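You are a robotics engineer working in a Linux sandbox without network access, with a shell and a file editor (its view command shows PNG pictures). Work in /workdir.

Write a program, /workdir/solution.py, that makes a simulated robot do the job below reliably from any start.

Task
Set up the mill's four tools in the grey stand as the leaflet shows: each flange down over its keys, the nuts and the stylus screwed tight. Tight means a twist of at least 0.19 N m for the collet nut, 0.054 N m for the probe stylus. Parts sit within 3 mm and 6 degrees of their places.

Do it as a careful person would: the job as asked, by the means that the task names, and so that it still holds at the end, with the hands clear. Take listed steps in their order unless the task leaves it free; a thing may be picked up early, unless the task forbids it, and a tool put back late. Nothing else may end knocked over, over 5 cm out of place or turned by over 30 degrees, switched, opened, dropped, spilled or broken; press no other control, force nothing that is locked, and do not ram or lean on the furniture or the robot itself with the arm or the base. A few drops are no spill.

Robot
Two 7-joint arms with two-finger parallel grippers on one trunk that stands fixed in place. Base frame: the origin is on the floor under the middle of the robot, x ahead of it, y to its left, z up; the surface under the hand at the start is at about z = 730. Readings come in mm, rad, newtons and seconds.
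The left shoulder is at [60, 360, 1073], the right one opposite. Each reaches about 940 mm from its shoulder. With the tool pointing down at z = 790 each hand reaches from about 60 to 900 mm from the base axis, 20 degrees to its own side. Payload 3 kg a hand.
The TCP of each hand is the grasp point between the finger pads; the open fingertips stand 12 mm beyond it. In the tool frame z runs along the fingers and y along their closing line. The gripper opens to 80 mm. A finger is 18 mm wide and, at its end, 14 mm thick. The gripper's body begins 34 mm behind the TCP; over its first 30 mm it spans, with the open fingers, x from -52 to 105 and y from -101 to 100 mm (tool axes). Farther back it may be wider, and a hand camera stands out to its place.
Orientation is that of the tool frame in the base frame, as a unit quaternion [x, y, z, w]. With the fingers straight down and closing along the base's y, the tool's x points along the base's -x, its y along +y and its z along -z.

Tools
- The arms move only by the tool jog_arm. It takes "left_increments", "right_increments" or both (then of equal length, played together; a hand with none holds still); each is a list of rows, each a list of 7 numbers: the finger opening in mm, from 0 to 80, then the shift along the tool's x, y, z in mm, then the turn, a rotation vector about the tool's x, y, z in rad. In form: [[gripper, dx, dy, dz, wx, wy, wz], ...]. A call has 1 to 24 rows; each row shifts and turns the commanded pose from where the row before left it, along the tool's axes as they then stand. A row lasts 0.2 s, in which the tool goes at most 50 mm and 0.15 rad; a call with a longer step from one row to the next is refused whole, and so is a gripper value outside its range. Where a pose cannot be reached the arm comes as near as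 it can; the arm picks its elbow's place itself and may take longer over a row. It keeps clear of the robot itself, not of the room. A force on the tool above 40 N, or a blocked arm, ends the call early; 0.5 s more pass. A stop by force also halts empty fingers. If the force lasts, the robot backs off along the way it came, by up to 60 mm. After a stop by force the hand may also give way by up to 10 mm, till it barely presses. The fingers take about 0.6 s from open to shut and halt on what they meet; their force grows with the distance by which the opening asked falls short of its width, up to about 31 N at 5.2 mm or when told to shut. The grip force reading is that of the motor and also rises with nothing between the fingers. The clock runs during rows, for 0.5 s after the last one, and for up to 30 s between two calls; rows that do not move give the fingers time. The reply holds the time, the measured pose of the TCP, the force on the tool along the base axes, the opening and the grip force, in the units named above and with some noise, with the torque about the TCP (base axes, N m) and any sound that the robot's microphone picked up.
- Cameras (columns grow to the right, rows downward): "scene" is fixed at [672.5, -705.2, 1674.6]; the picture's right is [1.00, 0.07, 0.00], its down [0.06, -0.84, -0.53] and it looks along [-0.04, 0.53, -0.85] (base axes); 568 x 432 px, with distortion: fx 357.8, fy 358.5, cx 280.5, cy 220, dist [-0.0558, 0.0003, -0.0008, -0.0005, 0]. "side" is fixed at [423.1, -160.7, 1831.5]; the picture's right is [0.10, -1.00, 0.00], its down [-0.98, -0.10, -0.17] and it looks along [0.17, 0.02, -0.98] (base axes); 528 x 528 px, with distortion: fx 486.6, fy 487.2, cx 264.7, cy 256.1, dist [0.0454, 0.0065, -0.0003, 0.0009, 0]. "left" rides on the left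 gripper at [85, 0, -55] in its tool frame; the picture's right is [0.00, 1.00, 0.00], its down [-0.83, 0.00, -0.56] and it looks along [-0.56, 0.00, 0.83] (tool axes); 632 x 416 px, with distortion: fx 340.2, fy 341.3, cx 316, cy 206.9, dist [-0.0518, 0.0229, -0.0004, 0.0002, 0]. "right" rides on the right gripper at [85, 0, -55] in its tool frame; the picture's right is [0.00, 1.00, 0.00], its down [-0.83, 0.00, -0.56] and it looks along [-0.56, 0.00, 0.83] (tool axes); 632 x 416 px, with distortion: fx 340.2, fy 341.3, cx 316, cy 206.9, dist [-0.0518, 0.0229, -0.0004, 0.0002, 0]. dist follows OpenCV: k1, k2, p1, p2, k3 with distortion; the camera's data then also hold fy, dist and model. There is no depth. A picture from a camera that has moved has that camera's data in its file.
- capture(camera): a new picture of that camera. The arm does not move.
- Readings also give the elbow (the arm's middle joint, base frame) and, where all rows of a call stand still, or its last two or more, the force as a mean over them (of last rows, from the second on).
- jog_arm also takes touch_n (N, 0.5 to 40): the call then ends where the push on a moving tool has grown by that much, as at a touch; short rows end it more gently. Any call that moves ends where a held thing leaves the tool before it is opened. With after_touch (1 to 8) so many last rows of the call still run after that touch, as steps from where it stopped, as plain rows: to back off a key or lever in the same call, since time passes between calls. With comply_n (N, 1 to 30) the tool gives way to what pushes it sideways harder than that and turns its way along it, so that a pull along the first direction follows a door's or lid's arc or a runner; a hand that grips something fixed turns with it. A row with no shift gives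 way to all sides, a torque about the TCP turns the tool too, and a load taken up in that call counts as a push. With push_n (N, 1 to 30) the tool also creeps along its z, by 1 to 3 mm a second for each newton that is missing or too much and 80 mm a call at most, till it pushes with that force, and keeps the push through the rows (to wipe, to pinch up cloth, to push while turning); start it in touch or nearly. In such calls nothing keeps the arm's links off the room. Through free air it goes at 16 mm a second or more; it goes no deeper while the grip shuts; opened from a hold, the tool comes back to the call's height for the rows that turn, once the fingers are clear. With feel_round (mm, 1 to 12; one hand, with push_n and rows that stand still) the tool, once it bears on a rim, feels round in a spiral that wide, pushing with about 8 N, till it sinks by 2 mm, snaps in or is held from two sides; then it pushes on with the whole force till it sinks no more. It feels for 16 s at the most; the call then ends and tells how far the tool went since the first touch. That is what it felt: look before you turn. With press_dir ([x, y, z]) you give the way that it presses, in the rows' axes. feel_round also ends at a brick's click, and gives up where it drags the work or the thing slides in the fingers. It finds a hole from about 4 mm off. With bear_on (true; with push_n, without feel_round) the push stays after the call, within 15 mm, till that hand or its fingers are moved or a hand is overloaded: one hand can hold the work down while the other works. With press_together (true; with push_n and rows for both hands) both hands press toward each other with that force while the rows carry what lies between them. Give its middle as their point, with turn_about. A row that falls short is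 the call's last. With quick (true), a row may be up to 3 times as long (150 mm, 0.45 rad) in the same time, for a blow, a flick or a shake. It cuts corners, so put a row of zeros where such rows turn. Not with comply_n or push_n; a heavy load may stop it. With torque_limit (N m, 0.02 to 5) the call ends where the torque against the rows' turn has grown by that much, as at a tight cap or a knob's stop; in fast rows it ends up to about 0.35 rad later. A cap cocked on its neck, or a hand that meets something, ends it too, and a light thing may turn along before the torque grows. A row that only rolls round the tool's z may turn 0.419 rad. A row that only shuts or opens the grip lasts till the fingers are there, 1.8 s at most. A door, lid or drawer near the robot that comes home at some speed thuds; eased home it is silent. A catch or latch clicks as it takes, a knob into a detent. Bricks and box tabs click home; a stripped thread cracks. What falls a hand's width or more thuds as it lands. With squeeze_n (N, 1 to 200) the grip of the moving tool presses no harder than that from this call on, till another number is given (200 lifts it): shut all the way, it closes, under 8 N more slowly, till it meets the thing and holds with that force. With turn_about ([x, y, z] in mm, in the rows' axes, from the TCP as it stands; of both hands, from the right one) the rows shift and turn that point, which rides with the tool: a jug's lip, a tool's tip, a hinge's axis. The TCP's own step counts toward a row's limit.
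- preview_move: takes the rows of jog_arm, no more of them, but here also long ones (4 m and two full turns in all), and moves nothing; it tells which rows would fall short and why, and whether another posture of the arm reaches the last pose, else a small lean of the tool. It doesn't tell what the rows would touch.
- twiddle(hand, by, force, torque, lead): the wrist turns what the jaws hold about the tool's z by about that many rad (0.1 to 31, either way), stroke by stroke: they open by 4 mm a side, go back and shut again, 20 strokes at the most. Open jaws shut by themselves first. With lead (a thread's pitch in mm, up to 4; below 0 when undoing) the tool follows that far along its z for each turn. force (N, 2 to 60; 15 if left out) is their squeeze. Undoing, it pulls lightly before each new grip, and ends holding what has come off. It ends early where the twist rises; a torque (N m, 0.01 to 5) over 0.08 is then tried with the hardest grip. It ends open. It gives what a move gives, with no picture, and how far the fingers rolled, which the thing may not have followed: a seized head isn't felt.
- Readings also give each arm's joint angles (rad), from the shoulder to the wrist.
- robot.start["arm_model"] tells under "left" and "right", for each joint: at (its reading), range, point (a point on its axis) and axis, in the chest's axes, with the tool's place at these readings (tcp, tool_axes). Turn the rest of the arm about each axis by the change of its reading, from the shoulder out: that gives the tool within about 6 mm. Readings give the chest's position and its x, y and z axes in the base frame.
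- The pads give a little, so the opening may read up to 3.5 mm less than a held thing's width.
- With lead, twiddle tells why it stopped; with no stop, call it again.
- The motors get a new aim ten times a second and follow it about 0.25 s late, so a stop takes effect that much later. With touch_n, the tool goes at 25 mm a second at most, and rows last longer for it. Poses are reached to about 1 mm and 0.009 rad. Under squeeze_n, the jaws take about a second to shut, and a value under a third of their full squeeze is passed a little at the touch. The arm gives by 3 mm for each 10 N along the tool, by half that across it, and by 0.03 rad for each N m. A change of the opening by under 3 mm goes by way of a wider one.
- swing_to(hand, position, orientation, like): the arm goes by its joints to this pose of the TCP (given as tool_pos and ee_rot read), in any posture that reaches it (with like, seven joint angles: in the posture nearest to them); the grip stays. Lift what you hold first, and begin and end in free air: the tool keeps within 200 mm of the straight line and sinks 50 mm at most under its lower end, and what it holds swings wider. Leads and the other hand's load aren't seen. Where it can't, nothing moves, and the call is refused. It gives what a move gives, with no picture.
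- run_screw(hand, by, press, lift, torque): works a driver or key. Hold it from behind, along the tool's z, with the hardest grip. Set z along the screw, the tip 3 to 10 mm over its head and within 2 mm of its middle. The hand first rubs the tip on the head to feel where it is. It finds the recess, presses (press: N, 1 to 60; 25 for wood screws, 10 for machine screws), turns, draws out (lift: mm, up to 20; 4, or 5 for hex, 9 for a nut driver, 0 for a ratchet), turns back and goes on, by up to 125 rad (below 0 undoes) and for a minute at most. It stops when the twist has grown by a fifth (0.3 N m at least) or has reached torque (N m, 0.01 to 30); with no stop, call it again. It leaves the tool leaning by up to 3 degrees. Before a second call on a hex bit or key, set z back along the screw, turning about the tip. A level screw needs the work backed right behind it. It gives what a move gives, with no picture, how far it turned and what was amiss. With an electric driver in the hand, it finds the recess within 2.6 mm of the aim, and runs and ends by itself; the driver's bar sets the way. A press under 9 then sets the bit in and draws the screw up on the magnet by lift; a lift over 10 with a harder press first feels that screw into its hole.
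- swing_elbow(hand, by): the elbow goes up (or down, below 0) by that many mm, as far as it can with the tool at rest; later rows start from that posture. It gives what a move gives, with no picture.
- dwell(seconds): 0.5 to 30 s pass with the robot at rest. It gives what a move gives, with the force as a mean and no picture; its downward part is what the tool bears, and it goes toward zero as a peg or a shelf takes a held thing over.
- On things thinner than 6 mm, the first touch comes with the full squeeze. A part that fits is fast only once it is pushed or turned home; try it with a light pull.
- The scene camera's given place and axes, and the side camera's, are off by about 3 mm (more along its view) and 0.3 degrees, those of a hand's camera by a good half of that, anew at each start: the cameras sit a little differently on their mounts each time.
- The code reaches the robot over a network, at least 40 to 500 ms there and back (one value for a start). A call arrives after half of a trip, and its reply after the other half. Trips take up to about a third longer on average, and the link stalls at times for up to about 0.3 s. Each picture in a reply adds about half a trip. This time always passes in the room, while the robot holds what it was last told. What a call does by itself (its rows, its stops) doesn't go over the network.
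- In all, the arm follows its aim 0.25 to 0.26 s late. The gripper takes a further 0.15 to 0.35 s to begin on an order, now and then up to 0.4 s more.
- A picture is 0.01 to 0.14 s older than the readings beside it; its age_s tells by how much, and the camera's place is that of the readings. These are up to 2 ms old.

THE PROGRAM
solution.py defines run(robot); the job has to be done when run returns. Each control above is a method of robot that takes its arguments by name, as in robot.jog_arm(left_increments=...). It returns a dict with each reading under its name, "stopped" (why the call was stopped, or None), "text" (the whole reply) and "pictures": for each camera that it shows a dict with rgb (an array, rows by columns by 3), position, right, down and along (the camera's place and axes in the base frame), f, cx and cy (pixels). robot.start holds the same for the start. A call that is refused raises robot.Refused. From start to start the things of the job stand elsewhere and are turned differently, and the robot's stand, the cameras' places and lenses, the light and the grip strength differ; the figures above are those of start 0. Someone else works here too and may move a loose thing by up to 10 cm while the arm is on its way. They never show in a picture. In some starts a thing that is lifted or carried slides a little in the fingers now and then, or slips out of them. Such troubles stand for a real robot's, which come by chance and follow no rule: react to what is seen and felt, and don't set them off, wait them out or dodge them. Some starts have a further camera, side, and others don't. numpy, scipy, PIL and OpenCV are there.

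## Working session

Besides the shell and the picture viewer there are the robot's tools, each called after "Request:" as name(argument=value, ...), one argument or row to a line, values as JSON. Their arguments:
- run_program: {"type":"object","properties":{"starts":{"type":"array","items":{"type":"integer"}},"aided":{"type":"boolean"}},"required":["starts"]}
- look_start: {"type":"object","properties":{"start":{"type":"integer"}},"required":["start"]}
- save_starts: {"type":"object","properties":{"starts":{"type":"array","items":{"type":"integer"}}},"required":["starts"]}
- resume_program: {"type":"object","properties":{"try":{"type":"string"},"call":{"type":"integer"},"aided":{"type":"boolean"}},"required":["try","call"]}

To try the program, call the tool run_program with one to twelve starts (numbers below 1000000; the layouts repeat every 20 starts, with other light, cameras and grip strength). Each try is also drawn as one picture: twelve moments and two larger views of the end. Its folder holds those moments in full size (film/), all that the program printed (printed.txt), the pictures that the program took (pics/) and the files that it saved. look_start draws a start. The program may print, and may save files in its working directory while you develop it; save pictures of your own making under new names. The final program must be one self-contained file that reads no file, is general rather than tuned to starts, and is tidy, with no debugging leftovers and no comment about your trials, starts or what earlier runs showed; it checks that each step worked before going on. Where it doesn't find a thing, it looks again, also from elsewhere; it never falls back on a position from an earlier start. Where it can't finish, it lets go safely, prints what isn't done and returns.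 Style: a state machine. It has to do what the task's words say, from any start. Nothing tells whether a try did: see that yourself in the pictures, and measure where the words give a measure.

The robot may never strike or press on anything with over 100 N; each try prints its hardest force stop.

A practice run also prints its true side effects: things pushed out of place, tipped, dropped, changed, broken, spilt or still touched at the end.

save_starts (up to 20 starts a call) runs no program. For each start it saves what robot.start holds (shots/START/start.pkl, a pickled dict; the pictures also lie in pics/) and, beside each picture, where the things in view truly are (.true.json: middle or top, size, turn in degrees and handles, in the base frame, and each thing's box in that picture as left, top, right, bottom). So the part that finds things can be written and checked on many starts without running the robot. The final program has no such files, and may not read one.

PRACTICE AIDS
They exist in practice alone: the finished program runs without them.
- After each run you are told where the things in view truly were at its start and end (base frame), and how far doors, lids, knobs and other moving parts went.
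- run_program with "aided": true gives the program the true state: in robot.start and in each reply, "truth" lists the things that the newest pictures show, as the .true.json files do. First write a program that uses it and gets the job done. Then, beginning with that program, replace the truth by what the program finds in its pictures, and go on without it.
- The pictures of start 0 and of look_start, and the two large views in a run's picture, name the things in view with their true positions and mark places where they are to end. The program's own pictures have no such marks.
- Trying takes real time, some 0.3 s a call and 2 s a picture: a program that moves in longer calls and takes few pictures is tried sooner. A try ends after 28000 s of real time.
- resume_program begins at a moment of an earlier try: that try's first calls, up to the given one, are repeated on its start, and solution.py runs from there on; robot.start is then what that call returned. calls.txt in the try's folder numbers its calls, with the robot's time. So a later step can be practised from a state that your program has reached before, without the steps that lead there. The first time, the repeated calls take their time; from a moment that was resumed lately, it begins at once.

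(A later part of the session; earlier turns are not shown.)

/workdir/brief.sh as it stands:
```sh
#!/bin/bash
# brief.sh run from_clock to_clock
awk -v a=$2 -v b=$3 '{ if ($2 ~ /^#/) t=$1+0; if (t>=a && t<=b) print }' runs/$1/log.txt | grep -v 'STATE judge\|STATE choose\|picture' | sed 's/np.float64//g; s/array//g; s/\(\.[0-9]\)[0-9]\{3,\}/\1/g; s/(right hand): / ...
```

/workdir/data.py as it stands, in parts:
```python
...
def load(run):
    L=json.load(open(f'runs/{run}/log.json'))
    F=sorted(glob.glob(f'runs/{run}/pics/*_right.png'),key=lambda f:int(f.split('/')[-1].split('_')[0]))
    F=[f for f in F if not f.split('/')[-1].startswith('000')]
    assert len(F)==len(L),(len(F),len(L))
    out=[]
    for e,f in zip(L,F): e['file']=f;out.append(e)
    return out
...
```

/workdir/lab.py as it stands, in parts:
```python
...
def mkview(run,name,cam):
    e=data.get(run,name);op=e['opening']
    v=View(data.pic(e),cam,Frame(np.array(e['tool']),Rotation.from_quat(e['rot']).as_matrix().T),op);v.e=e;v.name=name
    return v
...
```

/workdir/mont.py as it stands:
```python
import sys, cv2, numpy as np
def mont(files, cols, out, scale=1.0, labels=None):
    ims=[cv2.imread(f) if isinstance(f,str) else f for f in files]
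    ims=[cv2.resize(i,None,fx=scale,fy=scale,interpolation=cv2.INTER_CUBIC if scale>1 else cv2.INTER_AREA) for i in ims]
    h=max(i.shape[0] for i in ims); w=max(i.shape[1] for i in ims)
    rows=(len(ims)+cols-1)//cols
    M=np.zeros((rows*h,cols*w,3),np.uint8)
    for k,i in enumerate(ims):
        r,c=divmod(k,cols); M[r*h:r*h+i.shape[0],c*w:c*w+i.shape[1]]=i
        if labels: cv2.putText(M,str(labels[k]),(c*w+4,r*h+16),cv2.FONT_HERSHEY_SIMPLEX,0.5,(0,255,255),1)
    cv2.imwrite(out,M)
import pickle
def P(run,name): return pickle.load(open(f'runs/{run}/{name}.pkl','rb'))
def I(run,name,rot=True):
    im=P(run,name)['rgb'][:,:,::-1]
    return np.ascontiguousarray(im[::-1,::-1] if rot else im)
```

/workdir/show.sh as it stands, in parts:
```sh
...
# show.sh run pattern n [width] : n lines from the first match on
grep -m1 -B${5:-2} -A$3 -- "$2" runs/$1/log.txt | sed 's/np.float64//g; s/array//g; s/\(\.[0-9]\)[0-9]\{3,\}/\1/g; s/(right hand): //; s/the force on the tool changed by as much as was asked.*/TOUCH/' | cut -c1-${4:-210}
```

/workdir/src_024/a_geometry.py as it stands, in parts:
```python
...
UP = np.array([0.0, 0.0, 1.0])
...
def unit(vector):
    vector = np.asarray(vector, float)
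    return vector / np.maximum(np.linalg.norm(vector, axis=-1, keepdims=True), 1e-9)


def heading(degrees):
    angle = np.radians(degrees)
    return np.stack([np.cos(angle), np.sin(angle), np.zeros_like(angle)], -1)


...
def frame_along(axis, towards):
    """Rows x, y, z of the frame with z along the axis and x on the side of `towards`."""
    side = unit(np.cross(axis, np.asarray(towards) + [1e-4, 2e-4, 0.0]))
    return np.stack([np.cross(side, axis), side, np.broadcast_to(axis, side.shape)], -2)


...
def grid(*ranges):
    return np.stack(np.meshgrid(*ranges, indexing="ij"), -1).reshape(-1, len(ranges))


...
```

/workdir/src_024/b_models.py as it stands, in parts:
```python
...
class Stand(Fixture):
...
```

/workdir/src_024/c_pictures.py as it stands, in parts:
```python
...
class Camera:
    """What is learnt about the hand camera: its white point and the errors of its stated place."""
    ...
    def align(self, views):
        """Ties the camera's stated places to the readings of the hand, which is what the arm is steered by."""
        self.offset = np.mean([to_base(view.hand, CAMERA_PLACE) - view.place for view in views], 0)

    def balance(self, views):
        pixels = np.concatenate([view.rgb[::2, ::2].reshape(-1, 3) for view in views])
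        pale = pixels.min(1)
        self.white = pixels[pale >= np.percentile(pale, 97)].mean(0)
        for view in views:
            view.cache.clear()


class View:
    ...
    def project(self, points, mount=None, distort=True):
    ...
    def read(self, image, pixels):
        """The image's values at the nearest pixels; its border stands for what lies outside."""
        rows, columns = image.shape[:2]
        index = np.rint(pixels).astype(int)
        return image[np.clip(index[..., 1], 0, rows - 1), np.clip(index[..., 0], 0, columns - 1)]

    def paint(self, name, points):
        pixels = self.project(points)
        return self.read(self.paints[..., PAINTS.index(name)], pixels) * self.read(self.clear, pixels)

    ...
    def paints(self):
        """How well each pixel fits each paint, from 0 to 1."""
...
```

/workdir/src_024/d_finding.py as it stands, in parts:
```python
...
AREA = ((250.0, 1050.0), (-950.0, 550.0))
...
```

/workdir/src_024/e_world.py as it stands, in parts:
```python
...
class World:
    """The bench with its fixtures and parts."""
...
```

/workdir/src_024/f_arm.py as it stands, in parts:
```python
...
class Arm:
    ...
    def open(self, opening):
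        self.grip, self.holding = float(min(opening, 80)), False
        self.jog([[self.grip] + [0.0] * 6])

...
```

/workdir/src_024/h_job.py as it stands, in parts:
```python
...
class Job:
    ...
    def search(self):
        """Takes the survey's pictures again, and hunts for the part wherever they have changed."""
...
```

```bash
cd /workdir && for s in 54 55 60 53; do echo == $s; grep -E "STOCK|CAL" runs/024_start$s/log.txt | sed 's/array//g; s/ \+/ /g' | cut -c1-420; done; ./brief.sh 024_start55 128 200 220 XXXX; diff src_022/h_job.py src/h_job.py | head -120
```

```text
== 54
 CAL bench 730.1 [([ 605. , -513.3, 754.1]), ([600.6, 72.2, 824.1]), ([ 670.3, -189.6, 824.1])] [-0.4 -0.5 2. 4.6 0.2 -1.8] [-0.2 0.3 0.5]
 STOCK [('chuck', ([559.8, 91.5, 735.1])), ('chuck', ([641.6, 91.4, 735.1])), ('chuck', None), ('probe', None), ('red collet', ([ 547.4, -512.1, 746.1])), ('green collet', ([ 547.2, -570.3, 746.1])), ('blue collet', ([ 547.5, -454. , 746.1])), ('end mill', ([ 667.7, -446.2, 734.1])), ('chamfer mill', ([ 667.7, -490.3, 734.1])), ('drill', ([ 667.6, -534.5, 734.1])), ('nut', ([ 614. , -509.2, 754.1])), ('nut', ([ 598.3
== 55
 CAL bench 729.9 [([ 605.5, -512.6, 753.9]), ([600.2, 75.3, 823.9]), ([ 670. , -189.8, 823.9])] [ 1.4 0. 0.5 2.4 -1. 5.3] [0.2 0.4 0.4]
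 STOCK [('chuck', ([559.2, 91.2, 734.9])), ('chuck', ([641.1, 91.3, 734.9])), ('chuck', None), ('probe', None), ('red collet', ([ 547. , -511.7, 745.9])), ('green collet', ([ 547. , -569.8, 745.9])), ('blue collet', ([ 546.9, -453.7, 745.9])), ('end mill', ([ 666.9, -445.5, 733.9])), ('chamfer mill', ([ 666.3, -489.8, 733.9])), ('drill', ([ 667. , -533.7, 733.9])), ('nut', ([ 601.1, -576.2, 753.9])), ('nut', ([ 620.9
== 60
 CAL bench 729.9 [([ 604.7, -513.7, 753.9]), ([600. , 72.9, 823.9]), ([ 670.1, -190.1, 823.9])] [-1. 2. 0.2 1.2 0.9 0.1] [ 0.6 -0.6 0.5]
 STOCK [('chuck', ([641.2, 90.9, 734.9])), ('chuck', ([559.5, 90.9, 734.9])), ('chuck', None), ('probe', None), ('red collet', ([ 547.2, -512.3, 745.9])), ('green collet', ([ 547.3, -570.4, 745.9])), ('blue collet', ([ 547.4, -454.2, 745.9])), ('end mill', ([ 667.7, -445.9, 733.9])), ('chamfer mill', ([ 667.8, -490.1, 733.9])), ('drill', ([ 667.9, -534.3, 733.9])), ('nut', ([ 607.6, -576.2, 753.9])), ('nut', ([ 596.6
== 53
 CAL bench 729.9 [([ 606.2, -512.8, 753.9]), ([598.1, 129.5, 823.9]), ([ 670.3, -189.9, 823.9])] [ 0.4 0.3 -1.6 0.5 1.4 0.5] [-0.4 -0.2 0.4]
 STOCK [('chuck', ([559.4, 90.8, 734.9])), ('chuck', ([559.3, 172.6, 734.9])), ('chuck', ([641.4, 90.8, 734.9])), ('probe', ([641.3, 172.8, 734.9])), ('red collet', ([ 547.4, -512.1, 745.9])), ('green collet', ([ 547.3, -569.7, 745.9])), ('blue collet', ([ 547.5, -453.6, 745.9])), ('end mill', ([ 667.4, -445.9, 733.9])), ('chamfer mill', ([ 667. , -490.1, 733.9])), ('drill', ([ 667.1, -534.2, 733.9])), ('nut', ([ 605
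 129.0 #70 2 [ 666.6 -150.9 926.6] yaw 47 p 0 F [0.3, 0.7, -0.5] Tz 0.0 op 80.0 j7 -0.37 
 131.9 #72 11 [ 667. -148.1 925.8] yaw -26 p 0 F [0.0, -0.8, 0.7] Tz 0.0 op 80.0 j7 0.827 
 SEEN judge 0.78 centre [ 669.9 -148. 808.1] foot z 734.9 tilt 0.0 bearing 0 slot 90.0 
 131.9 #73 STATE search ('chuck', 2) att 0
 135.0 #74 9 [ 601.4 -478.9 1099. ] yaw 0 p -20 F [0.2, -0.2, 0.1] Tz -0.02 op 80.0 j7 -0.195 
 137.2 #76 7 [ 600. -179.8 1101.8] yaw 0 p -20 F [0.0, -1.0, -0.4] Tz 0.01 op 80.0 j7 0.302 
 139.7 #78 7 [ 590.6 92.2 1099.6] yaw 0 p -20 F [0.3, 0.4, 0.9] Tz -0.04 op 80.0 j7 0.731 
 143.8 #80 15 [ 594.1 -531.8 922.4] yaw 60 p -10 F [-0.1, -0.6, 0.1] Tz -0.03 op 80.0 j7 -1.169 
 146.6 #82 10 [ 584.1 -505.7 923.9] yaw -15 p -10 F [-0.6, 0.2, -0.5] Tz 0.01 op 80.0 j7 -0.033 
 cpu search 13.8
 LEADS None [(0.31, ([ 670.1, -230.8, 808.1]), 0), (0.13, ([569.1, 186.5, 796.4]), 13), (0.09, ([ 688.8, -232.2, 794. ]), 142), (0.09, ([ 426.9, -469.8, 800.7]), 143), (0.09, ([ 690.9, -232.4, 791.7]), 33)]
 cpu search 13.8
 146.6 #83 STATE follow_lead ('chuck', 2) att 3
 146.6 #83 STATE locate ('chuck', 2) att 3
 162.1 #84 7 [ 668.2 -229.2 926.6] yaw -19 p -0 F [0.2, -0.4, 0.5] Tz -0.01 op 80.0 j7 0.555 
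 164.9 #86 10 [ 668.8 -232. 925.6] yaw 54 p 0 F [-0.1, 0.0, -0.4] Tz 0.01 op 80.0 j7 -0.661 
 SEEN follow_lead 0.00 centre [ 670.1 -230.8 808.1] foot z 734.9 tilt 0.0 bearing 0 slot None 
 164.9 #87 STATE follow_lead ('chuck', 2) att 3.5
 164.9 #87 STATE locate ('chuck', 2) att 3.5
 169.9 #88 11 [565.8 183.3 873.2] yaw 60 p -0 F [-0.4, -0.2, 0.1] Tz 0.0 op 80.0 j7 -0.087 ['stopped in row 11 the force on the tool passed its limit at 40 N (the readings are from after th']
 TROUBLE Trouble('the arm was stopped (blocked)')
 169.9 #88 STATE recover ('chuck', 2) att 3.5
 170.7 #89 1 [565.9 183.1 872.8] yaw 60 p -0 F [-0.4, -0.5, -0.4] Tz -0.01 op 80.0 j7 -0.089 
 171.6 #90 1 [565.6 183.7 892.8] yaw 60 p -0 F [0.4, 0.2, -1.0] Tz -0.02 op 80.0 j7 -0.093 
 173.6 #91 7 [ 566.7 183.7 1060.4] yaw 60 p -0 F [0.0, -0.6, 0.2] Tz 0.01 op 80.0 j7 -0.127 
 176.3 #92 0 {'hand': 'right', 'position': [500, -300, 1100], 'orientation': [0, 1, 0, 0], 'like': [0.1, -0.3, 0.1, 2.45, 0.03, 1.0, 0.2]} [ 499.7 -299.9 1100.3] yaw -0 p -0 F [-0.3, 0.6, -0.1] Tz 0.01 op 80.0 j7 0.136 
 176.3 #92 STATE locate ('chuck', 2) att 4.5
 180.5 #93 13 [566.4 186.2 868.3] yaw 16 p -0 F [0.5, -0.3, -0.2] Tz 0.01 op 80.0 j7 0.658 
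 183.6 #95 12 [565.9 187.3 879.9] yaw 89 p -0 r -2 F [-11.4, -3.8, 19.5] Tz -0.36 op 78.8 j7 -0.513 
 SEEN follow_lead 0.00 centre [569.1 186.5 796.4] foot z 725.1 tilt 13.0 bearing -128 slot None 
 183.6 #96 STATE follow_lead ('chuck', 2) att 5.0
 183.6 #96 STATE locate ('chuck', 2) att 5.0
 185.9 #97 12 [565.2 176.5 881.7] yaw 89 p 0 r -2 F [-3.4, 1.0, 0.6] Tz 0.02 op 79.5 j7 -0.518 ['stopped in row 2 the force on the tool passed its limit at 40 N (the readings are from after the']
 TROUBLE Trouble('the arm was stopped (blocked)')
 185.9 #97 STATE recover ('chuck', 2) att 5.0
 186.7 #98 1 [565.4 176.6 881.9] yaw 89 p 0 r -2 F [-4.2, -0.2, 2.6] Tz 0.02 op 79.4 j7 -0.518 
 187.6 #99 1 [565.7 174.9 890.4] yaw 89 p 0 F [-3.8, 1.1, -1.7] Tz 0.04 op 79.6 j7 -0.527 
 189.6 #100 7 [ 568.6 174.5 1058.9] yaw 89 p 0 r -2 F [-0.2, 0.1, -0.4] Tz 0.02 op 79.9 j7 -0.585 
 192.9 #101 0 {'hand': 'right', 'position': [500, -300, 1100], 'orientation': [0, 1, 0, 0], 'like': [0.1, -0.3, 0.1, 2.45, 0.03, 1.0, 0.2]} [ 500.6 -299.3 1100.2] yaw 0 p -0 F [0.5, -0.2, 0.1] Tz -0.05 op 79.9 j7 0.131 
 192.9 #101 STATE locate ('chuck', 2) att 6.0
 195.7 #102 9 [ 688.5 -233.6 867.6] yaw 53 p 0 F [-0.2, 0.3, 0.4] Tz 0.0 op 79.9 j7 -0.7 
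 199.8 #104 17 [ 690.8 -232.8 868.5] yaw -204 p -0 F [0.0, -0.1, 0.3] Tz 0.04 op 79.9 j7 -2.33 
 SEEN follow_lead 0.00 centre [ 688.8 -232.2 794. ] foot z 851.9 tilt 142.3 bearing 20 slot None 
 199.8 #105 STATE follow_lead ('chuck', 2) att 6.5
 199.8 #105 STATE locate ('chuck', 2) att 6.5
6,7c6,7
< PROBES = [np.zeros(3)] + [radius * heading(angle) for radius, count in ((1.2, 6), (2.4, 10), (3.6, 14))
<                           for angle in np.arange(count) * 360.0 / count]
---
> PROBES = np.concatenate([radius * heading(np.arange(count) * 360.0 / count)
>                          for radius, count in ((0.0, 1), (1.2, 6), (2.4, 10), (3.6, 14))])
85c85
<         """Opens the fingers, and rises until they have room to open fully."""
---
>         """Opens the fingers and rises until they have room to open fully. What clings to them is twisted off."""
90c90
<         clear = self.surroundings(12).above(arm.pose.raised(10), 80, 10)
---
>         released, clear = arm.pose, self.surroundings(12).above(arm.pose.raised(10), 80, 10)
93a94,98
>         for turn in (15, -15):
>             if arm.reading("force")[2] < -5:
>                 arm.feel([released], 8)
>                 arm.feel([arm.pose._replace(yaw=released.yaw + turn)], 15)
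>                 arm.play(between(arm.pose, clear, 25))
155c160
<                     if part.foot is None and sighting.score > LIKELY and not world.taken(sighting, part):
---
>                     if part.foot is None and sighting.score > FAINT and not world.taken(sighting, part):
203c208
<         found = [sighting for sighting in self.at_home(part.kind, views) if sighting.score > LIKELY]
---
>         found = [sighting for sighting in self.at_home(part.kind, views) if sighting.score > FAINT]
235,237c240
<         offset = part.foot - self.world.centre(part.pocket)
<         centred = np.linalg.norm(offset[:2]) < 2.5 and tilt(part.axis) < 4
<         if centred and abs(offset[2] - kind.seat) < 2 and (part.tight or not kind.twist):
---
>         if self.world.seated(part, part) and (part.tight or not kind.twist):
243c246,247
<         return self.screw if kind.twist and centred and offset[2] < kind.touch + 1.5 else self.grasp
---
>         on_thread = kind.twist and self.world.excess(part, part) < kind.touch - kind.seat + 2
>         return self.screw if on_thread else self.grasp
261,262c265,269
<             grips = (grip for grip in style(self.part, relief.widened(margin), margin) if tried.count(attitude(grip.pose)) < 2)
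<             yield from sorted(grips, key=lambda grip: 4 * tried.count(attitude(grip.pose)) - grip.merit)
---
>             wide = relief.widened(margin)
>             grips = [(tried.count(attitude(grip.pose)), grip) for grip in style(self.part, wide, margin)]
>             for tries, grip in sorted(grips, key=lambda pair: 4 * pair[0] - pair[1].merit):
>                 if tries < 2 and accessible(grip, wide, self.world.stand):
>                     yield grip
283c290
<                 spot = laying(others, self.world, self.part, grip.hold, grip.opening)
---
>                 spot = laying(others, self.world, self.part, grip)
293c300
<                 or self.interim_grip(side_grips) or self.interim_grip(rough_grips))
---
>                 or self.interim_grip(flange_grips) or self.interim_grip(side_grips) or self.interim_grip(rough_grips))
330c337
<         centre, relief = world.centre(self.part.pocket), self.surroundings(12)
---
>         centre, relief, length = world.centre(self.part.pocket), self.surroundings(12), self.part.solid.length
332c339
<             turning = world.lane(centre, self.part.solid)
---
>             turning = world.lane(centre, length)
335,336c342,343
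<             first = Pose(world.lane(here.place, self.part.solid), yaw if abs(yaw - here.yaw) < 50 else here.yaw, 0.0)
<             way = [hold.pose(world.lane(pose.place, self.part.solid), pose.yaw)
---
>             first = Pose(world.lane(here.place, length), yaw if abs(yaw - here.yaw) < 50 else here.yaw, 0.0)
>             way = [hold.pose(world.lane(pose.place, length), pose.yaw)
348c355,357
<         for sighting in sightings(solid, centres, axes, -1, [view], HELD, 2)[:1]:
---
>         expected = likeness(solid, to_base(view.hand, self.hold.foot + solid.length / 2 * self.hold.axis)[None],
>                             self.hold.axis @ view.hand.axes, [view], -1, 0.7)[0]
>         for sighting in sightings(solid, centres, axes, -1, [view], LOOSE if len(swings) > 1 else HELD, 4)[:1]:
350c359
<             if sighting.score > LIKELY and np.linalg.norm(hold.foot - self.hold.foot) > 2:
---
>             if sighting.score > max(FAINT, 1.2 * expected) and np.linalg.norm(hold.foot - self.hold.foot) > 2:
364c373,374
<         for shift in PROBES:
---
>         scale = 4 if kind in HOLDERS else 1
>         for shift in scale * PROBES:
373c383
<             arm.move(between(arm.pose, arm.pose.raised(4), 10))
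---
>             arm.move(between(arm.pose, arm.pose.raised(2 + 2 * scale), 10))
```

```bash
cd /workdir && for f in runs/0{16,19,20,22,24}_*/log.txt; do echo -n "${f:5:11} "; grep CAL $f | sed 's/array//g; s/ \+/ /g' | sed 's/.*bench //' | cut -c1-75; done | awk 'NF>3' | sed 's/[][()]//g' | awk '{print $1,$3,$4,"|",$6,$7}' | column -c 200; cat lab.py t_ch.py | head -90; ls runs/024_start55 runs/024_start55/pics | head -20
```

```text
import glob,json,cv2,numpy as np,data
from mont import mont
np.set_printoptions(suppress=True,linewidth=220,precision=2)
for f in sorted(glob.glob('/workdir/src/[a-z]_*.py')): exec(compile(open(f).read(),f,'exec'))
def mkview(run,name,cam):
    e=data.get(run,name);op=e['opening']
    v=View(data.pic(e),cam,Frame(np.array(e['tool']),Rotation.from_quat(e['rot']).as_matrix().T),op);v.e=e;v.name=name
    return v
def draw(v,pts,s=3,crop=None,col=(0,0,255),im=None):
    if im is None:
        im=np.ascontiguousarray(v.rgb[:,:,::-1]).copy();im[v.clear==0]//=2
        im=cv2.resize(im,None,fx=s,fy=s,interpolation=cv2.INTER_CUBIC)
    uv=v.project(pts)
    for u,w in (uv+0.5)*s-0.5: cv2.circle(im,(int(u*16),int(w*16)),12,col,-1,cv2.LINE_AA,4)
    if crop:
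        c=((uv.min(0)+uv.max(0))/2*s).astype(int);im=cv2.copyMakeBorder(im,crop,crop,crop,crop,0)
        c=np.clip(c,0,[632*s,416*s])+crop;im=im[c[1]-crop:c[1]+crop,c[0]-crop:c[0]+crop]
    return np.ascontiguousarray(im[::-1,::-1])
from lab import *
import pickle,sys
def load(run):
    refs,snaps=pickle.load(open(f'runs/{run}/snaps.pkl','rb'));d=pickle.loads(snaps[-1])
    cam=Camera();vars(cam).update(d['camera']);W=World();W.bench=d['bench']
    for f,x in zip((W.stand,W.rack,W.tray),d['fx']): f.frame=Frame(*x)
    R=[mkview(run,str(k),cam) for k in (0,1,2,7,8)]
    return cam,W,R,[pickle.loads(s) for s in snaps]
if __name__=='__main__':
    run=sys.argv[1];cam,W,R,S=load(run);first=int(sys.argv[2]) if len(sys.argv)>2 else pickle.load(open(f'runs/{run}/drops.pkl','rb'))[5]['refs']
    ims=[]
    for k,r in enumerate(R[:4]):
        v=mkview(run,str(first+k),cam);m=changes(v,r,750)
        a=np.ascontiguousarray(v.rgb[::-1,::-1,::-1]);b=a.copy();b[m[::-1,::-1]>0]=(255,0,255);ims+=[a,b]
    mont(ims,2,'v/ch.png',1.0)
runs/024_start55:
calls.pkl
calls.txt
film
film.png
log.json
log.txt
pics
printed.txt
snaps.pkl
solution.py

runs/024_start55/pics:
000_left.json
000_left.png
000_right.json
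000_right.png
000_scene.json
000_scene.png
000_side.jsonbash: column: command not found
```

```bash
cd /workdir && for f in runs/0{16,19,20,22,24}_*/log.txt; do echo -n "${f:5:11} "; grep CAL $f | sed 's/array//g; s/ \+/ /g' | sed 's/.*bench //' | cut -c1-75; echo; done | sed 's/[][(),]/ /g' | awk 'NF>3{printf "%s T%.0f,%.0f R%.0f,%.0f; ", $1,$3,$4,$6,$7}'; cat data.py mont.py; python - <<'E'
from t_ch import *
cam,W,R,S=load('024_start55')
ims=[]
for k in range(0,7):
    v=mkview('024_start55',str(k),cam)
    a=np.ascontiguousarray(v.rgb[::-1,::-1,::-1]);ims.append(a)
    if k in(1,2): ims.append(cv2.cvtColor((v.paints[::-1,::-1,3]*255).astype(np.uint8),cv2.COLOR_GRAY2BGR))
mont(ims,3,'v/a.png',0.7)
E
```

```text
016_start1/ T605,-512 R598,130; 016_start10 T604,-512 R600,133; 016_start11 T606,-511 R600,132; 016_start12 T606,-512 R601,132; 016_start13 T605,-512 R600,133; 016_start2/ T605,-512 R600,132; 016_start3/ T606,-515 R600,132; 016_start5/ T604,-512 R599,132; 016_start8/ T605,-512 R600,132; 016_start9/ T606,-512 R600,132; 019_start0/ T605,-513 R600,132; 019_start2/ T605,-515 R600,132; 019_start4/ T605,-512 R600,132; 019_start7/ T605,-512 R600,132; 019_start8/ T605,-512 R600,132; 019_start9/ T606,-512 R600,132; 020_start14 T605,-513 R600,132; 020_start15 T604,-513 R600,132; 020_start16 T605,-512 R601,132; 020_start17 T606,-512 R600,132; 020_start18 T605,-512 R600,133; 020_start19 T605,-511 R601,132; 020_start21 T605,-512 R600,132; 020_start25 T605,-511 R600,132; 022_start40 T604,-512 R599,132; 022_start41 T605,-512 R600,132; 022_start42 T605,-511 R600,133; 022_start43 T606,-512 R600,133; 022_start44 T606,-511 R600,133; 022_start45 T605,-513 R600,132; 022_start46 T606,-513 R600,132; 022_start47 T604,-512 R600,132; 022_start48 T606,-512 R600,132; 022_start49 T605,-512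 R601,133; 024_start50 T605,-512 R600,132; 024_start51 T605,-512 R600,132; 024_start53 T606,-513 R598,130; 024_start54 T605,-513 R601,72; 024_start55 T606,-513 R600,75; 024_start56 T606,-512 R600,133; 024_start58 T604,-513 R600,132; 024_start59 T604,-513 R600,132; 024_start60 T605,-514 R600,73; 024_start61 T606,-512 R600,130; import json,glob,cv2,numpy as np
from mont import mont
def load(run):
    L=json.load(open(f'runs/{run}/log.json'))
    F=sorted(glob.glob(f'runs/{run}/pics/*_right.png'),key=lambda f:int(f.split('/')[-1].split('_')[0]))
    F=[f for f in F if not f.split('/')[-1].startswith('000')]
    assert len(F)==len(L),(len(F),len(L))
    out=[]
    for e,f in zip(L,F): e['file']=f;out.append(e)
    return out
def pic(e):
    c=json.load(open(e['file'][:-4]+'.json'));c['rgb']=cv2.imread(e['file'])[:,:,::-1].copy()
    for k in('position','right','down','along','dist'): c[k]=np.array(c[k],float)
    return c
_c={}
def get(run,name):
    if run not in _c: _c[run]=load(run)
    return [e for e in _c[run] if e['name']==name][0]
def im(run,name): return np.ascontiguousarray(cv2.imread(get(run,name)['file'])[::-1,::-1])
import sys, cv2, numpy as np
def mont(files, cols, out, scale=1.0, labels=None):
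    ims=[cv2.imread(f) if isinstance(f,str) else f for f in files]
    ims=[cv2.resize(i,None,fx=scale,fy=scale,interpolation=cv2.INTER_CUBIC if scale>1 else cv2.INTER_AREA) for i in ims]
    h=max(i.shape[0] for i in ims); w=max(i.shape[1] for i in ims)
    rows=(len(ims)+cols-1)//cols
    M=np.zeros((rows*h,cols*w,3),np.uint8)
    for k,i in enumerate(ims):
        r,c=divmod(k,cols); M[r*h:r*h+i.shape[0],c*w:c*w+i.shape[1]]=i
        if labels: cv2.putText(M,str(labels[k]),(c*w+4,r*h+16),cv2.FONT_HERSHEY_SIMPLEX,0.5,(0,255,255),1)
    cv2.imwrite(out,M)
import pickle
def P(run,name): return pickle.load(open(f'runs/{run}/{name}.pkl','rb'))
def I(run,name,rot=True):
    im=P(run,name)['rgb'][:,:,::-1]
    return np.ascontiguousarray(im[::-1,::-1] if rot else im)
```

View /workdir/v/a.png

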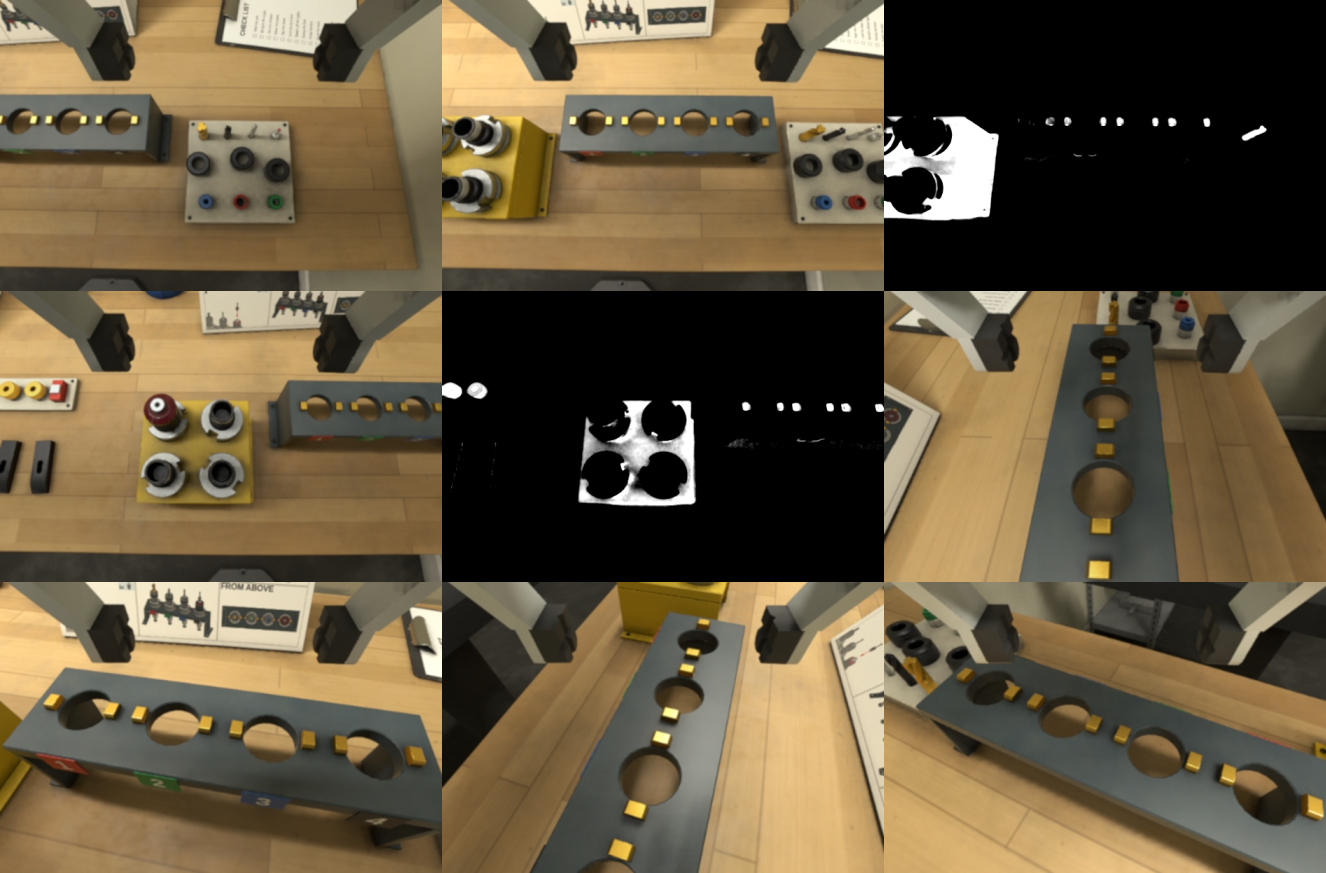

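```bash
cd /workdir && cat > t_fx.py <<'E'
from lab import *
import sys,pickle
from multiprocessing import Pool
RUNS=[r[5:] for r in sorted(glob.glob('runs/0[12][69024]_start*')) if r[5:8] in('016','019','020','022','024')]
TRUE={'stand':(670,-189.8),'rack':(600,132),'tray':(605,-512)}
def plan(views,paint,height,cell,power):
    xs, ys = (np.arange(*span, cell) for span in AREA)
    points = grid(xs, ys, [height])
    w=[unit(v.eye-points)[:,2]**power for v in views]
    total = sum(view.paint(paint, points)*k for view,k in zip(views,w))
    count = sum(view.read(view.clear, view.project(points))*k for view,k in zip(views,w))
    return (total / np.maximum(count, 1e-9)).reshape(len(xs), len(ys)).astype(np.float32)
def margins(fixture,name,views,power):
    cell, top = 4.0, 730 + fixture.height
    painted = plan(views, fixture.paint, top, cell,power)
    brass = plan(views, "gold", top + 8, cell,power) if isinstance(fixture, Stand) else None
    offsets = cell * np.arange(-50, 51);S=[]
    for yaw in range(0, 180, 3):
        axes = frame_along(UP, heading(yaw))
        local = (grid(offsets, offsets, [0.0]) @ axes.T).reshape(len(offsets), len(offsets), 3)[..., :2]
        beyond = (np.abs(local) - fixture.half).max(-1)
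        inside, outside = (beyond < 0) & (beyond > -14), (beyond > 0) & (beyond < 14)
        score = cv2.filter2D(painted, -1, inside / inside.sum() - outside / outside.sum())
        if brass is not None:
            keys = (np.abs(local[..., None, :] - Stand.KEYS[:, :2]).max(-1) < 5).any(-1)
            score += 0.5 * cv2.filter2D(brass, -1, keys / keys.sum())
        S.append(score)
    S=np.max(S,0);P=grid(*(np.arange(*span, cell) for span in AREA)).reshape(*S.shape,2)
    d=np.linalg.norm(P-TRUE[name],axis=-1)
    return S[d<8].max(),S[d>20].max()
def one(run):
    cam=Camera()
    try: V=[mkview(run,str(k),cam) for k in range(7)]
    except Exception: 
        try: V=[mkview(run,str(k),cam) for k in range(3)]
        except Exception: return None
    cam.balance(V[:3]);cam.align(V[:3]);W=World()
    return run,{(name,n,p):margins(getattr(W,name),name,V[:n],p) for name in TRUE for n in (3,7) for p in (0,8)}
if __name__=='__main__':
    cv2.setNumThreads(1)
    R=[r for r in Pool(2).map(one,RUNS) if r]
    for key in R[0][1]:
        a=np.array([r[1][key] for r in R]);m=a[:,0]-a[:,1]
        print(key,'true min %.2f med %.2f; wrong max %.2f; margin min %.2f med %.2f'%(a[:,0].min(),np.median(a[:,0]),a[:,1].max(),m.min(),np.median(m)),R[m.argmin()][0],R[a[:,0].argmin()][0])
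E
time python t_fx.py
```

```text
('stand', 3, 0) true min 1.08 med 1.20; wrong max 0.90; margin min 0.32 med 0.35 024_start61 024_start55
('stand', 3, 8) true min 1.11 med 1.21; wrong max 0.88; margin min 0.34 med 0.37 022_start43 024_start55
('stand', 7, 0) true min 1.00 med 1.16; wrong max 0.90; margin min 0.28 med 0.32 024_start60 024_start60
('stand', 7, 8) true min 1.08 med 1.20; wrong max 0.87; margin min 0.35 med 0.38 024_start54 024_start55
('rack', 3, 0) true min 0.40 med 0.44; wrong max 0.42; margin min 0.00 med 0.04 022_start42 024_start55
('rack', 3, 8) true min 0.45 med 0.49; wrong max 0.42; margin min 0.05 med 0.09 022_start42 022_start40
('rack', 7, 0) true min 0.37 med 0.41; wrong max 0.43; margin min -0.02 med 0.00 022_start42 024_start55
('rack', 7, 8) true min 0.45 med 0.49; wrong max 0.42; margin min 0.05 med 0.09 022_start42 022_start40
('tray', 3, 0) true min 0.71 med 0.73; wrong max 0.58; margin min 0.12 med 0.29 022_start46 024_start51
('tray', 3, 8) true min 0.73 med 0.76; wrong max 0.59; margin min 0.16 med 0.32 022_start49 024_start51
('tray', 7, 0) true min 0.58 med 0.61; wrong max 0.42; margin min 0.18 med 0.23 022_start44 022_start44
('tray', 7, 8) true min 0.73 med 0.75; wrong max 0.53; margin min 0.22 med 0.31 022_start46 024_start51
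real	1m22.919s
user	2m37.144s
sys	0m0.991s
```

```bash
cd /workdir && cat > t_fx.py <<'E'
from lab import *
import sys,pickle
from multiprocessing import Pool
RUNS=[r[5:] for r in sorted(glob.glob('runs/0[12][69024]_start*')) if r[5:8] in('016','019','020','022','024')]
TRUE={'rack':(600,132)}
def plan(views,paint,height,cell,power):
    xs, ys = (np.arange(*span, cell) for span in AREA)
    points = grid(xs, ys, [height])
    w=[unit(v.eye-points)[:,2]**power for v in views]
    total = sum(view.paint(paint, points)*k for view,k in zip(views,w))
    count = sum(view.read(view.clear, view.project(points))*k for view,k in zip(views,w))
    return (total / np.maximum(count, 1e-9)).reshape(len(xs), len(ys)).astype(np.float32)
def margins(fixture,name,views,mode):
    cell, top = 4.0, 730 + fixture.height;power=8
    painted = plan(views, fixture.paint, top, cell,power)
    paint,h,lo,hi={'s':('steel',23,20,30),'k':('black',50,0,15),'h':('gold',23,0,28)}[mode]
    brass = plan(views, paint, top + h, cell,power)
    offsets = cell * np.arange(-50, 51);S=[]
    for yaw in range(0, 180, 3):
        axes = frame_along(UP, heading(yaw))
        local = (grid(offsets, offsets, [0.0]) @ axes.T).reshape(len(offsets), len(offsets), 3)[..., :2]
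        beyond = (np.abs(local) - fixture.half).max(-1)
        inside, outside = (beyond < 0) & (beyond > -14), (beyond > 0) & (beyond < 14)
        score = cv2.filter2D(painted, -1, inside / inside.sum() - outside / outside.sum())
        d=np.linalg.norm(np.abs(local)-41,axis=-1);keys=(d>=lo)&(d<hi)
        score += (0.5 if mode!='h' else -0.5) * cv2.filter2D(brass, -1, keys / keys.sum())
        S.append(score)
    S=np.max(S,0);P=grid(*(np.arange(*span, cell) for span in AREA)).reshape(*S.shape,2)
    d=np.linalg.norm(P-TRUE[name],axis=-1)
    return S[d<8].max(),S[d>20].max()
def one(run):
    cam=Camera()
    try: V=[mkview(run,str(k),cam) for k in range(7)]
    except Exception: 
        try: V=[mkview(run,str(k),cam) for k in range(3)]
        except Exception: return None
    cam.balance(V[:3]);cam.align(V[:3]);W=World()
    return run,{(name,n,p):margins(getattr(W,name),name,V[:n],p) for name in TRUE for n in (3,7) for p in 'skh'}
if __name__=='__main__':
    cv2.setNumThreads(1)
    R=[r for r in Pool(2).map(one,RUNS) if r]
    for key in R[0][1]:
        a=np.array([r[1][key] for r in R]);m=a[:,0]-a[:,1]
        print(key,'true min %.2f med %.2f; wrong max %.2f; margin min %.2f med %.2f'%(a[:,0].min(),np.median(a[:,0]),a[:,1].max(),m.min(),np.median(m)),R[m.argmin()][0],R[a[:,0].argmin()][0])
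E
time python t_fx.py; ./brief.sh 024_start56 325 345 330 XXXX; python - <<'E'
import pickle,glob,re,collections
# all force stops and their context
for d in sorted(glob.glob('/workdir/runs/0[12][69024]_start*')):
    try: s,C=pickle.load(open(d+'/calls.pkl','rb'))
    except Exception: continue
    for i,(n,k,r) in enumerate(C):
        if isinstance(r,dict) and 'passed its limit' in r.get('text','') and 'touch_n' in k:
            rows=k['right_increments'];print(d[14:],i+1,k['touch_n'],[round(x,1) for x in rows[0][:4]],r['right_tool_pos'],r['right_opening'],re.search('passed its limit at \d+',r['text']).group(0))
E
```

```text
('rack', 3, 's') true min 0.81 med 0.85; wrong max 0.52; margin min 0.30 med 0.36 024_start57 024_start59
('rack', 3, 'k') true min 0.73 med 0.80; wrong max 0.55; margin min 0.20 med 0.27 022_start42 022_start40
('rack', 3, 'h') true min 0.43 med 0.48; wrong max 0.28; margin min 0.18 med 0.21 022_start42 022_start42
('rack', 7, 's') true min 0.81 med 0.85; wrong max 0.52; margin min 0.30 med 0.36 024_start57 024_start59
('rack', 7, 'k') true min 0.73 med 0.80; wrong max 0.55; margin min 0.20 med 0.27 022_start42 022_start40
('rack', 7, 'h') true min 0.43 med 0.48; wrong max 0.28; margin min 0.18 med 0.21 022_start42 022_start42
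 326.1 #183 3 [ 548.1 -452.4 810.3] yaw 20 p 0 F [0.1, -0.4, -0.4] Tz -0.01 op 41.6 j7 -0.646 
 327.4 #184 3 {'touch_n': 6} [ 547.5 -452.4 795.5] yaw 20 p -0 F [-0.3, 0.4, 1.0] Tz -0.01 op 41.6 j7 -0.656 
 328.2 #185 1 [ 548.1 -453.2 795.4] yaw 20 p 0 F [1.1, 0.5, 0.3] Tz 0.03 op 41.6 j7 -0.651 
 329.9 #186 5 {'touch_n': 6} [ 547.4 -453.7 780.1] yaw 20 p 0 F [0.6, -0.1, -0.6] Tz -0.01 op 41.6 j7 -0.663 
 331.7 #187 3 [ 547.8 -453.9 780.3] yaw 20 p 0 F [-0.5, 0.5, -0.2] Tz 0.0 op 23.9 j7 -0.665 
 331.7 #187 STATE lift ('blue collet', 2) att 1
 333.2 #188 4 {'touch_n': 22} [ 548.1 -453.8 796.4] yaw 20 p 0 F [0.7, 0.9, -1.1] Tz 0.01 op 23.9 j7 -0.653 
 333.2 #188 STATE carry ('blue collet', 2) att 1
 336.7 #189 13 [ 510.2 -230.1 778.1] yaw -4 p 0 F [-0.3, 1.0, -1.6] Tz 0.0 op 23.9 j7 0.204 
 339.6 #190 11 [ 670.4 -230.1 933.9] yaw -4 p 0 F [-0.7, -0.9, -1.0] Tz 0.01 op 23.9 j7 0.192 
 339.6 #190 STATE insert ('blue collet', 2) att 1
 340.7 #191 2 {'touch_n': 5} [ 670.1 -230.5 926.2] yaw -4 p 0 F [-0.2, 0.1, -0.4] Tz -0.01 op 23.9 j7 0.188 
 341.6 #192 1 [ 670.2 -230.3 926.5] yaw -4 p 0 F [-0.2, 0.3, -0.4] Tz 0.01 op 23.9 j7 0.188 
 342.7 #193 2 {'touch_n': 5} [ 670.7 -230.7 920.5] yaw -4 p 0 F [0.7, 0.4, -1.3] Tz 0.03 op 23.9 j7 0.187 
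 343.5 #194 1 [ 670.7 -230.7 920.2] yaw -5 p 0 F [-0.8, 0.2, -0.4] Tz 0.0 op 23.9 j7 0.195 
 344.4 #195 1 [ 670.7 -230.7 920.2] yaw -5 p 0 F [-1.3, 0.2, -1.2] Tz -0.01 op 23.9 j7 0.194 
016_start5 166 6 [41.6, 1.6, 0.1, 3.4] [518.3, -470.8, 769.4] 41.8 passed its limit at 40
024_start52 9 4 [0.0, 0.0, 0.0, 2.5] [642.4, -190.8, 836.3] 10.1 passed its limit at 40
024_start56 196 4 [0.0, 0.0, 0.0, 3.4] [670.7, -230.6, 894.2] 23.9 passed its limit at 40
024_start57 9 4 [0.0, 0.0, 0.0, 2.5] [641.7, -189.3, 836.6] 0.0 passed its limit at 40
real	1m4.319s
user	2m2.318s
sys	0m1.066s
<stdin>:8: SyntaxWarning: invalid escape sequence '\d'
```

```bash
cd /workdir && python - <<'E'
import pickle,glob,re,collections
for d,i in (('024_start52',8),('024_start57',8),('024_start56',195),('024_start53',8)):
    s,C=pickle.load(open(f'runs/{d}/calls.pkl','rb'))
    n,k,r=C[i];print(d,r['stopped'],'||',r['text'].split('chest axes')[1].split('\n',1)[1]);print()
# all distinct stop texts
cnt=collections.Counter()
for d in sorted(glob.glob('/workdir/runs/0[12][69024]_start*')):
    try: s,C=pickle.load(open(d+'/calls.pkl','rb'))
    except Exception: continue
    for i,(n,k,r) in enumerate(C):
        if isinstance(r,dict) and n=='jog_arm' and r.get('stopped'):
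            cnt[(re.sub(r'[-\d.]+','#',str(r['stopped']))[:150],'touch_n' in k)]+=1
for k,v in cnt.most_common(): print(v,k)
E
./brief.sh 024_start56 344 360 200 XXXX
```

```text
024_start52 stopped in row 12 (right hand): the force on the tool passed its limit at 40 N (the readings are from after the stop); the commanded pose is now the measured one || stops so far: 1, the hardest at 40 N
stopped in row 12 (right hand): the force on the tool passed its limit at 40 N (the readings are from after the stop); the commanded pose is now the measured one

024_start57 stopped in row 12 (right hand): the force on the tool passed its limit at 40 N (the readings are from after the stop); the commanded pose is now the measured one || stops so far: 1, the hardest at 40 N
stopped in row 12 (right hand): the force on the tool passed its limit at 40 N (the readings are from after the stop); the commanded pose is now the measured one

024_start56 stopped in row 9 (right hand): the force on the tool passed its limit at 40 N (the readings are from after the stop); the commanded pose is now the measured one || stops so far: 1, the hardest at 40 N
stopped in row 9 (right hand): the force on the tool passed its limit at 40 N (the readings are from after the stop); the commanded pose is now the measured one

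024_start53 stopped in row 12 (right hand): the force on the tool changed by as much as was asked; the commanded pose now lies on the row's line, as far along as the tool got || stopped in row 12 (right hand): the force on the tool changed by as much as was asked; the commanded pose now lies on the row's line, as far along as the tool got

1129 ("stopped in row # (right hand): the force on the tool changed by as much as was asked; the commanded pose now lies on the row's line, as far along as t", True)
154 ('stopped in row # (right hand): the torque grew by the amount asked; the commanded pose is now the measured one', False)
31 ('stopped in row # (right hand): the held thing left the tool; the commanded pose is now the measured one', False)
11 ('stopped in row # (right hand): the force on the tool passed its limit at # N (the readings are from after the stop); the commanded pose is now the mea', False)
6 ('stopped in row # (right hand): the held thing left the tool; the commanded pose is now the measured one', True)
4 ('stopped in row # (right hand): the force on the tool passed its limit at # N (the readings are from after the stop); the commanded pose is now the mea', True)
 344.4 #195 1 [ 670.7 -230.7 920.2] yaw -5 p 0 F [-1.3, 0.2, -1.2] Tz -0.01 op 23.9 j7 0.194 
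 346.9 #196 9 {'touch_n': 4} [ 670.7 -230.6 894.2] yaw -5 p 0 F [0.6, -0.6, 0.1] Tz 0.01 op 23.9 j7 0.183 ['stopped in row 9 the force on the tool passed its limit at 40 N (the readings are from after
 TROUBLE Trouble('the arm was stopped (blocked)')
 346.9 #196 STATE recover ('blue collet', 2) att 1
 348.1 #197 1 [ 670.8 -230.6 894.2] yaw -5 p 0 F [0.0, -0.2, 0.2] Tz -0.03 op 33.7 j7 0.183 
 349.1 #198 1 [ 670.2 -230.1 916.7] yaw -5 p 0 F [-0.5, 0.1, -0.4] Tz -0.03 op 33.7 j7 0.195 
 352.4 #199 6 [ 671.1 -230.1 1060. ] yaw -5 p 0 F [0.2, 0.4, 0.3] Tz -0.03 op 79.7 j7 0.244 
 354.4 #200 0 {'hand': 'right', 'position': [500, -300, 1100], 'orientation': [0, 1, 0, 0], 'like': [0.1, -0.3, 0.1, 2.45, 0.03, 1.0, 0.2]} [ 499.8 -300. 1099.7] yaw -0 p -0 F [0.1, 0.2, -0.4] Tz 0.01
 354.4 #200 STATE locate ('blue collet', 2) att 2
 356.4 #201 6 [ 667.4 -229.6 961.1] yaw -4 p -0 F [0.0, 0.7, 0.9] Tz -0.02 op 79.7 j7 0.302 
 359.5 #203 10 [ 669.3 -231.8 961.5] yaw 69 p -0 F [0.5, 0.6, 1.0] Tz 0.0 op 79.7 j7 -0.929 
 SEEN judge 0.85 centre [ 670.5 -230.5 877.8] foot z 860.5 tilt 0.0 bearing 0 slot None 
 359.5 #204 STATE locate ('end mill', 0) att 0
```

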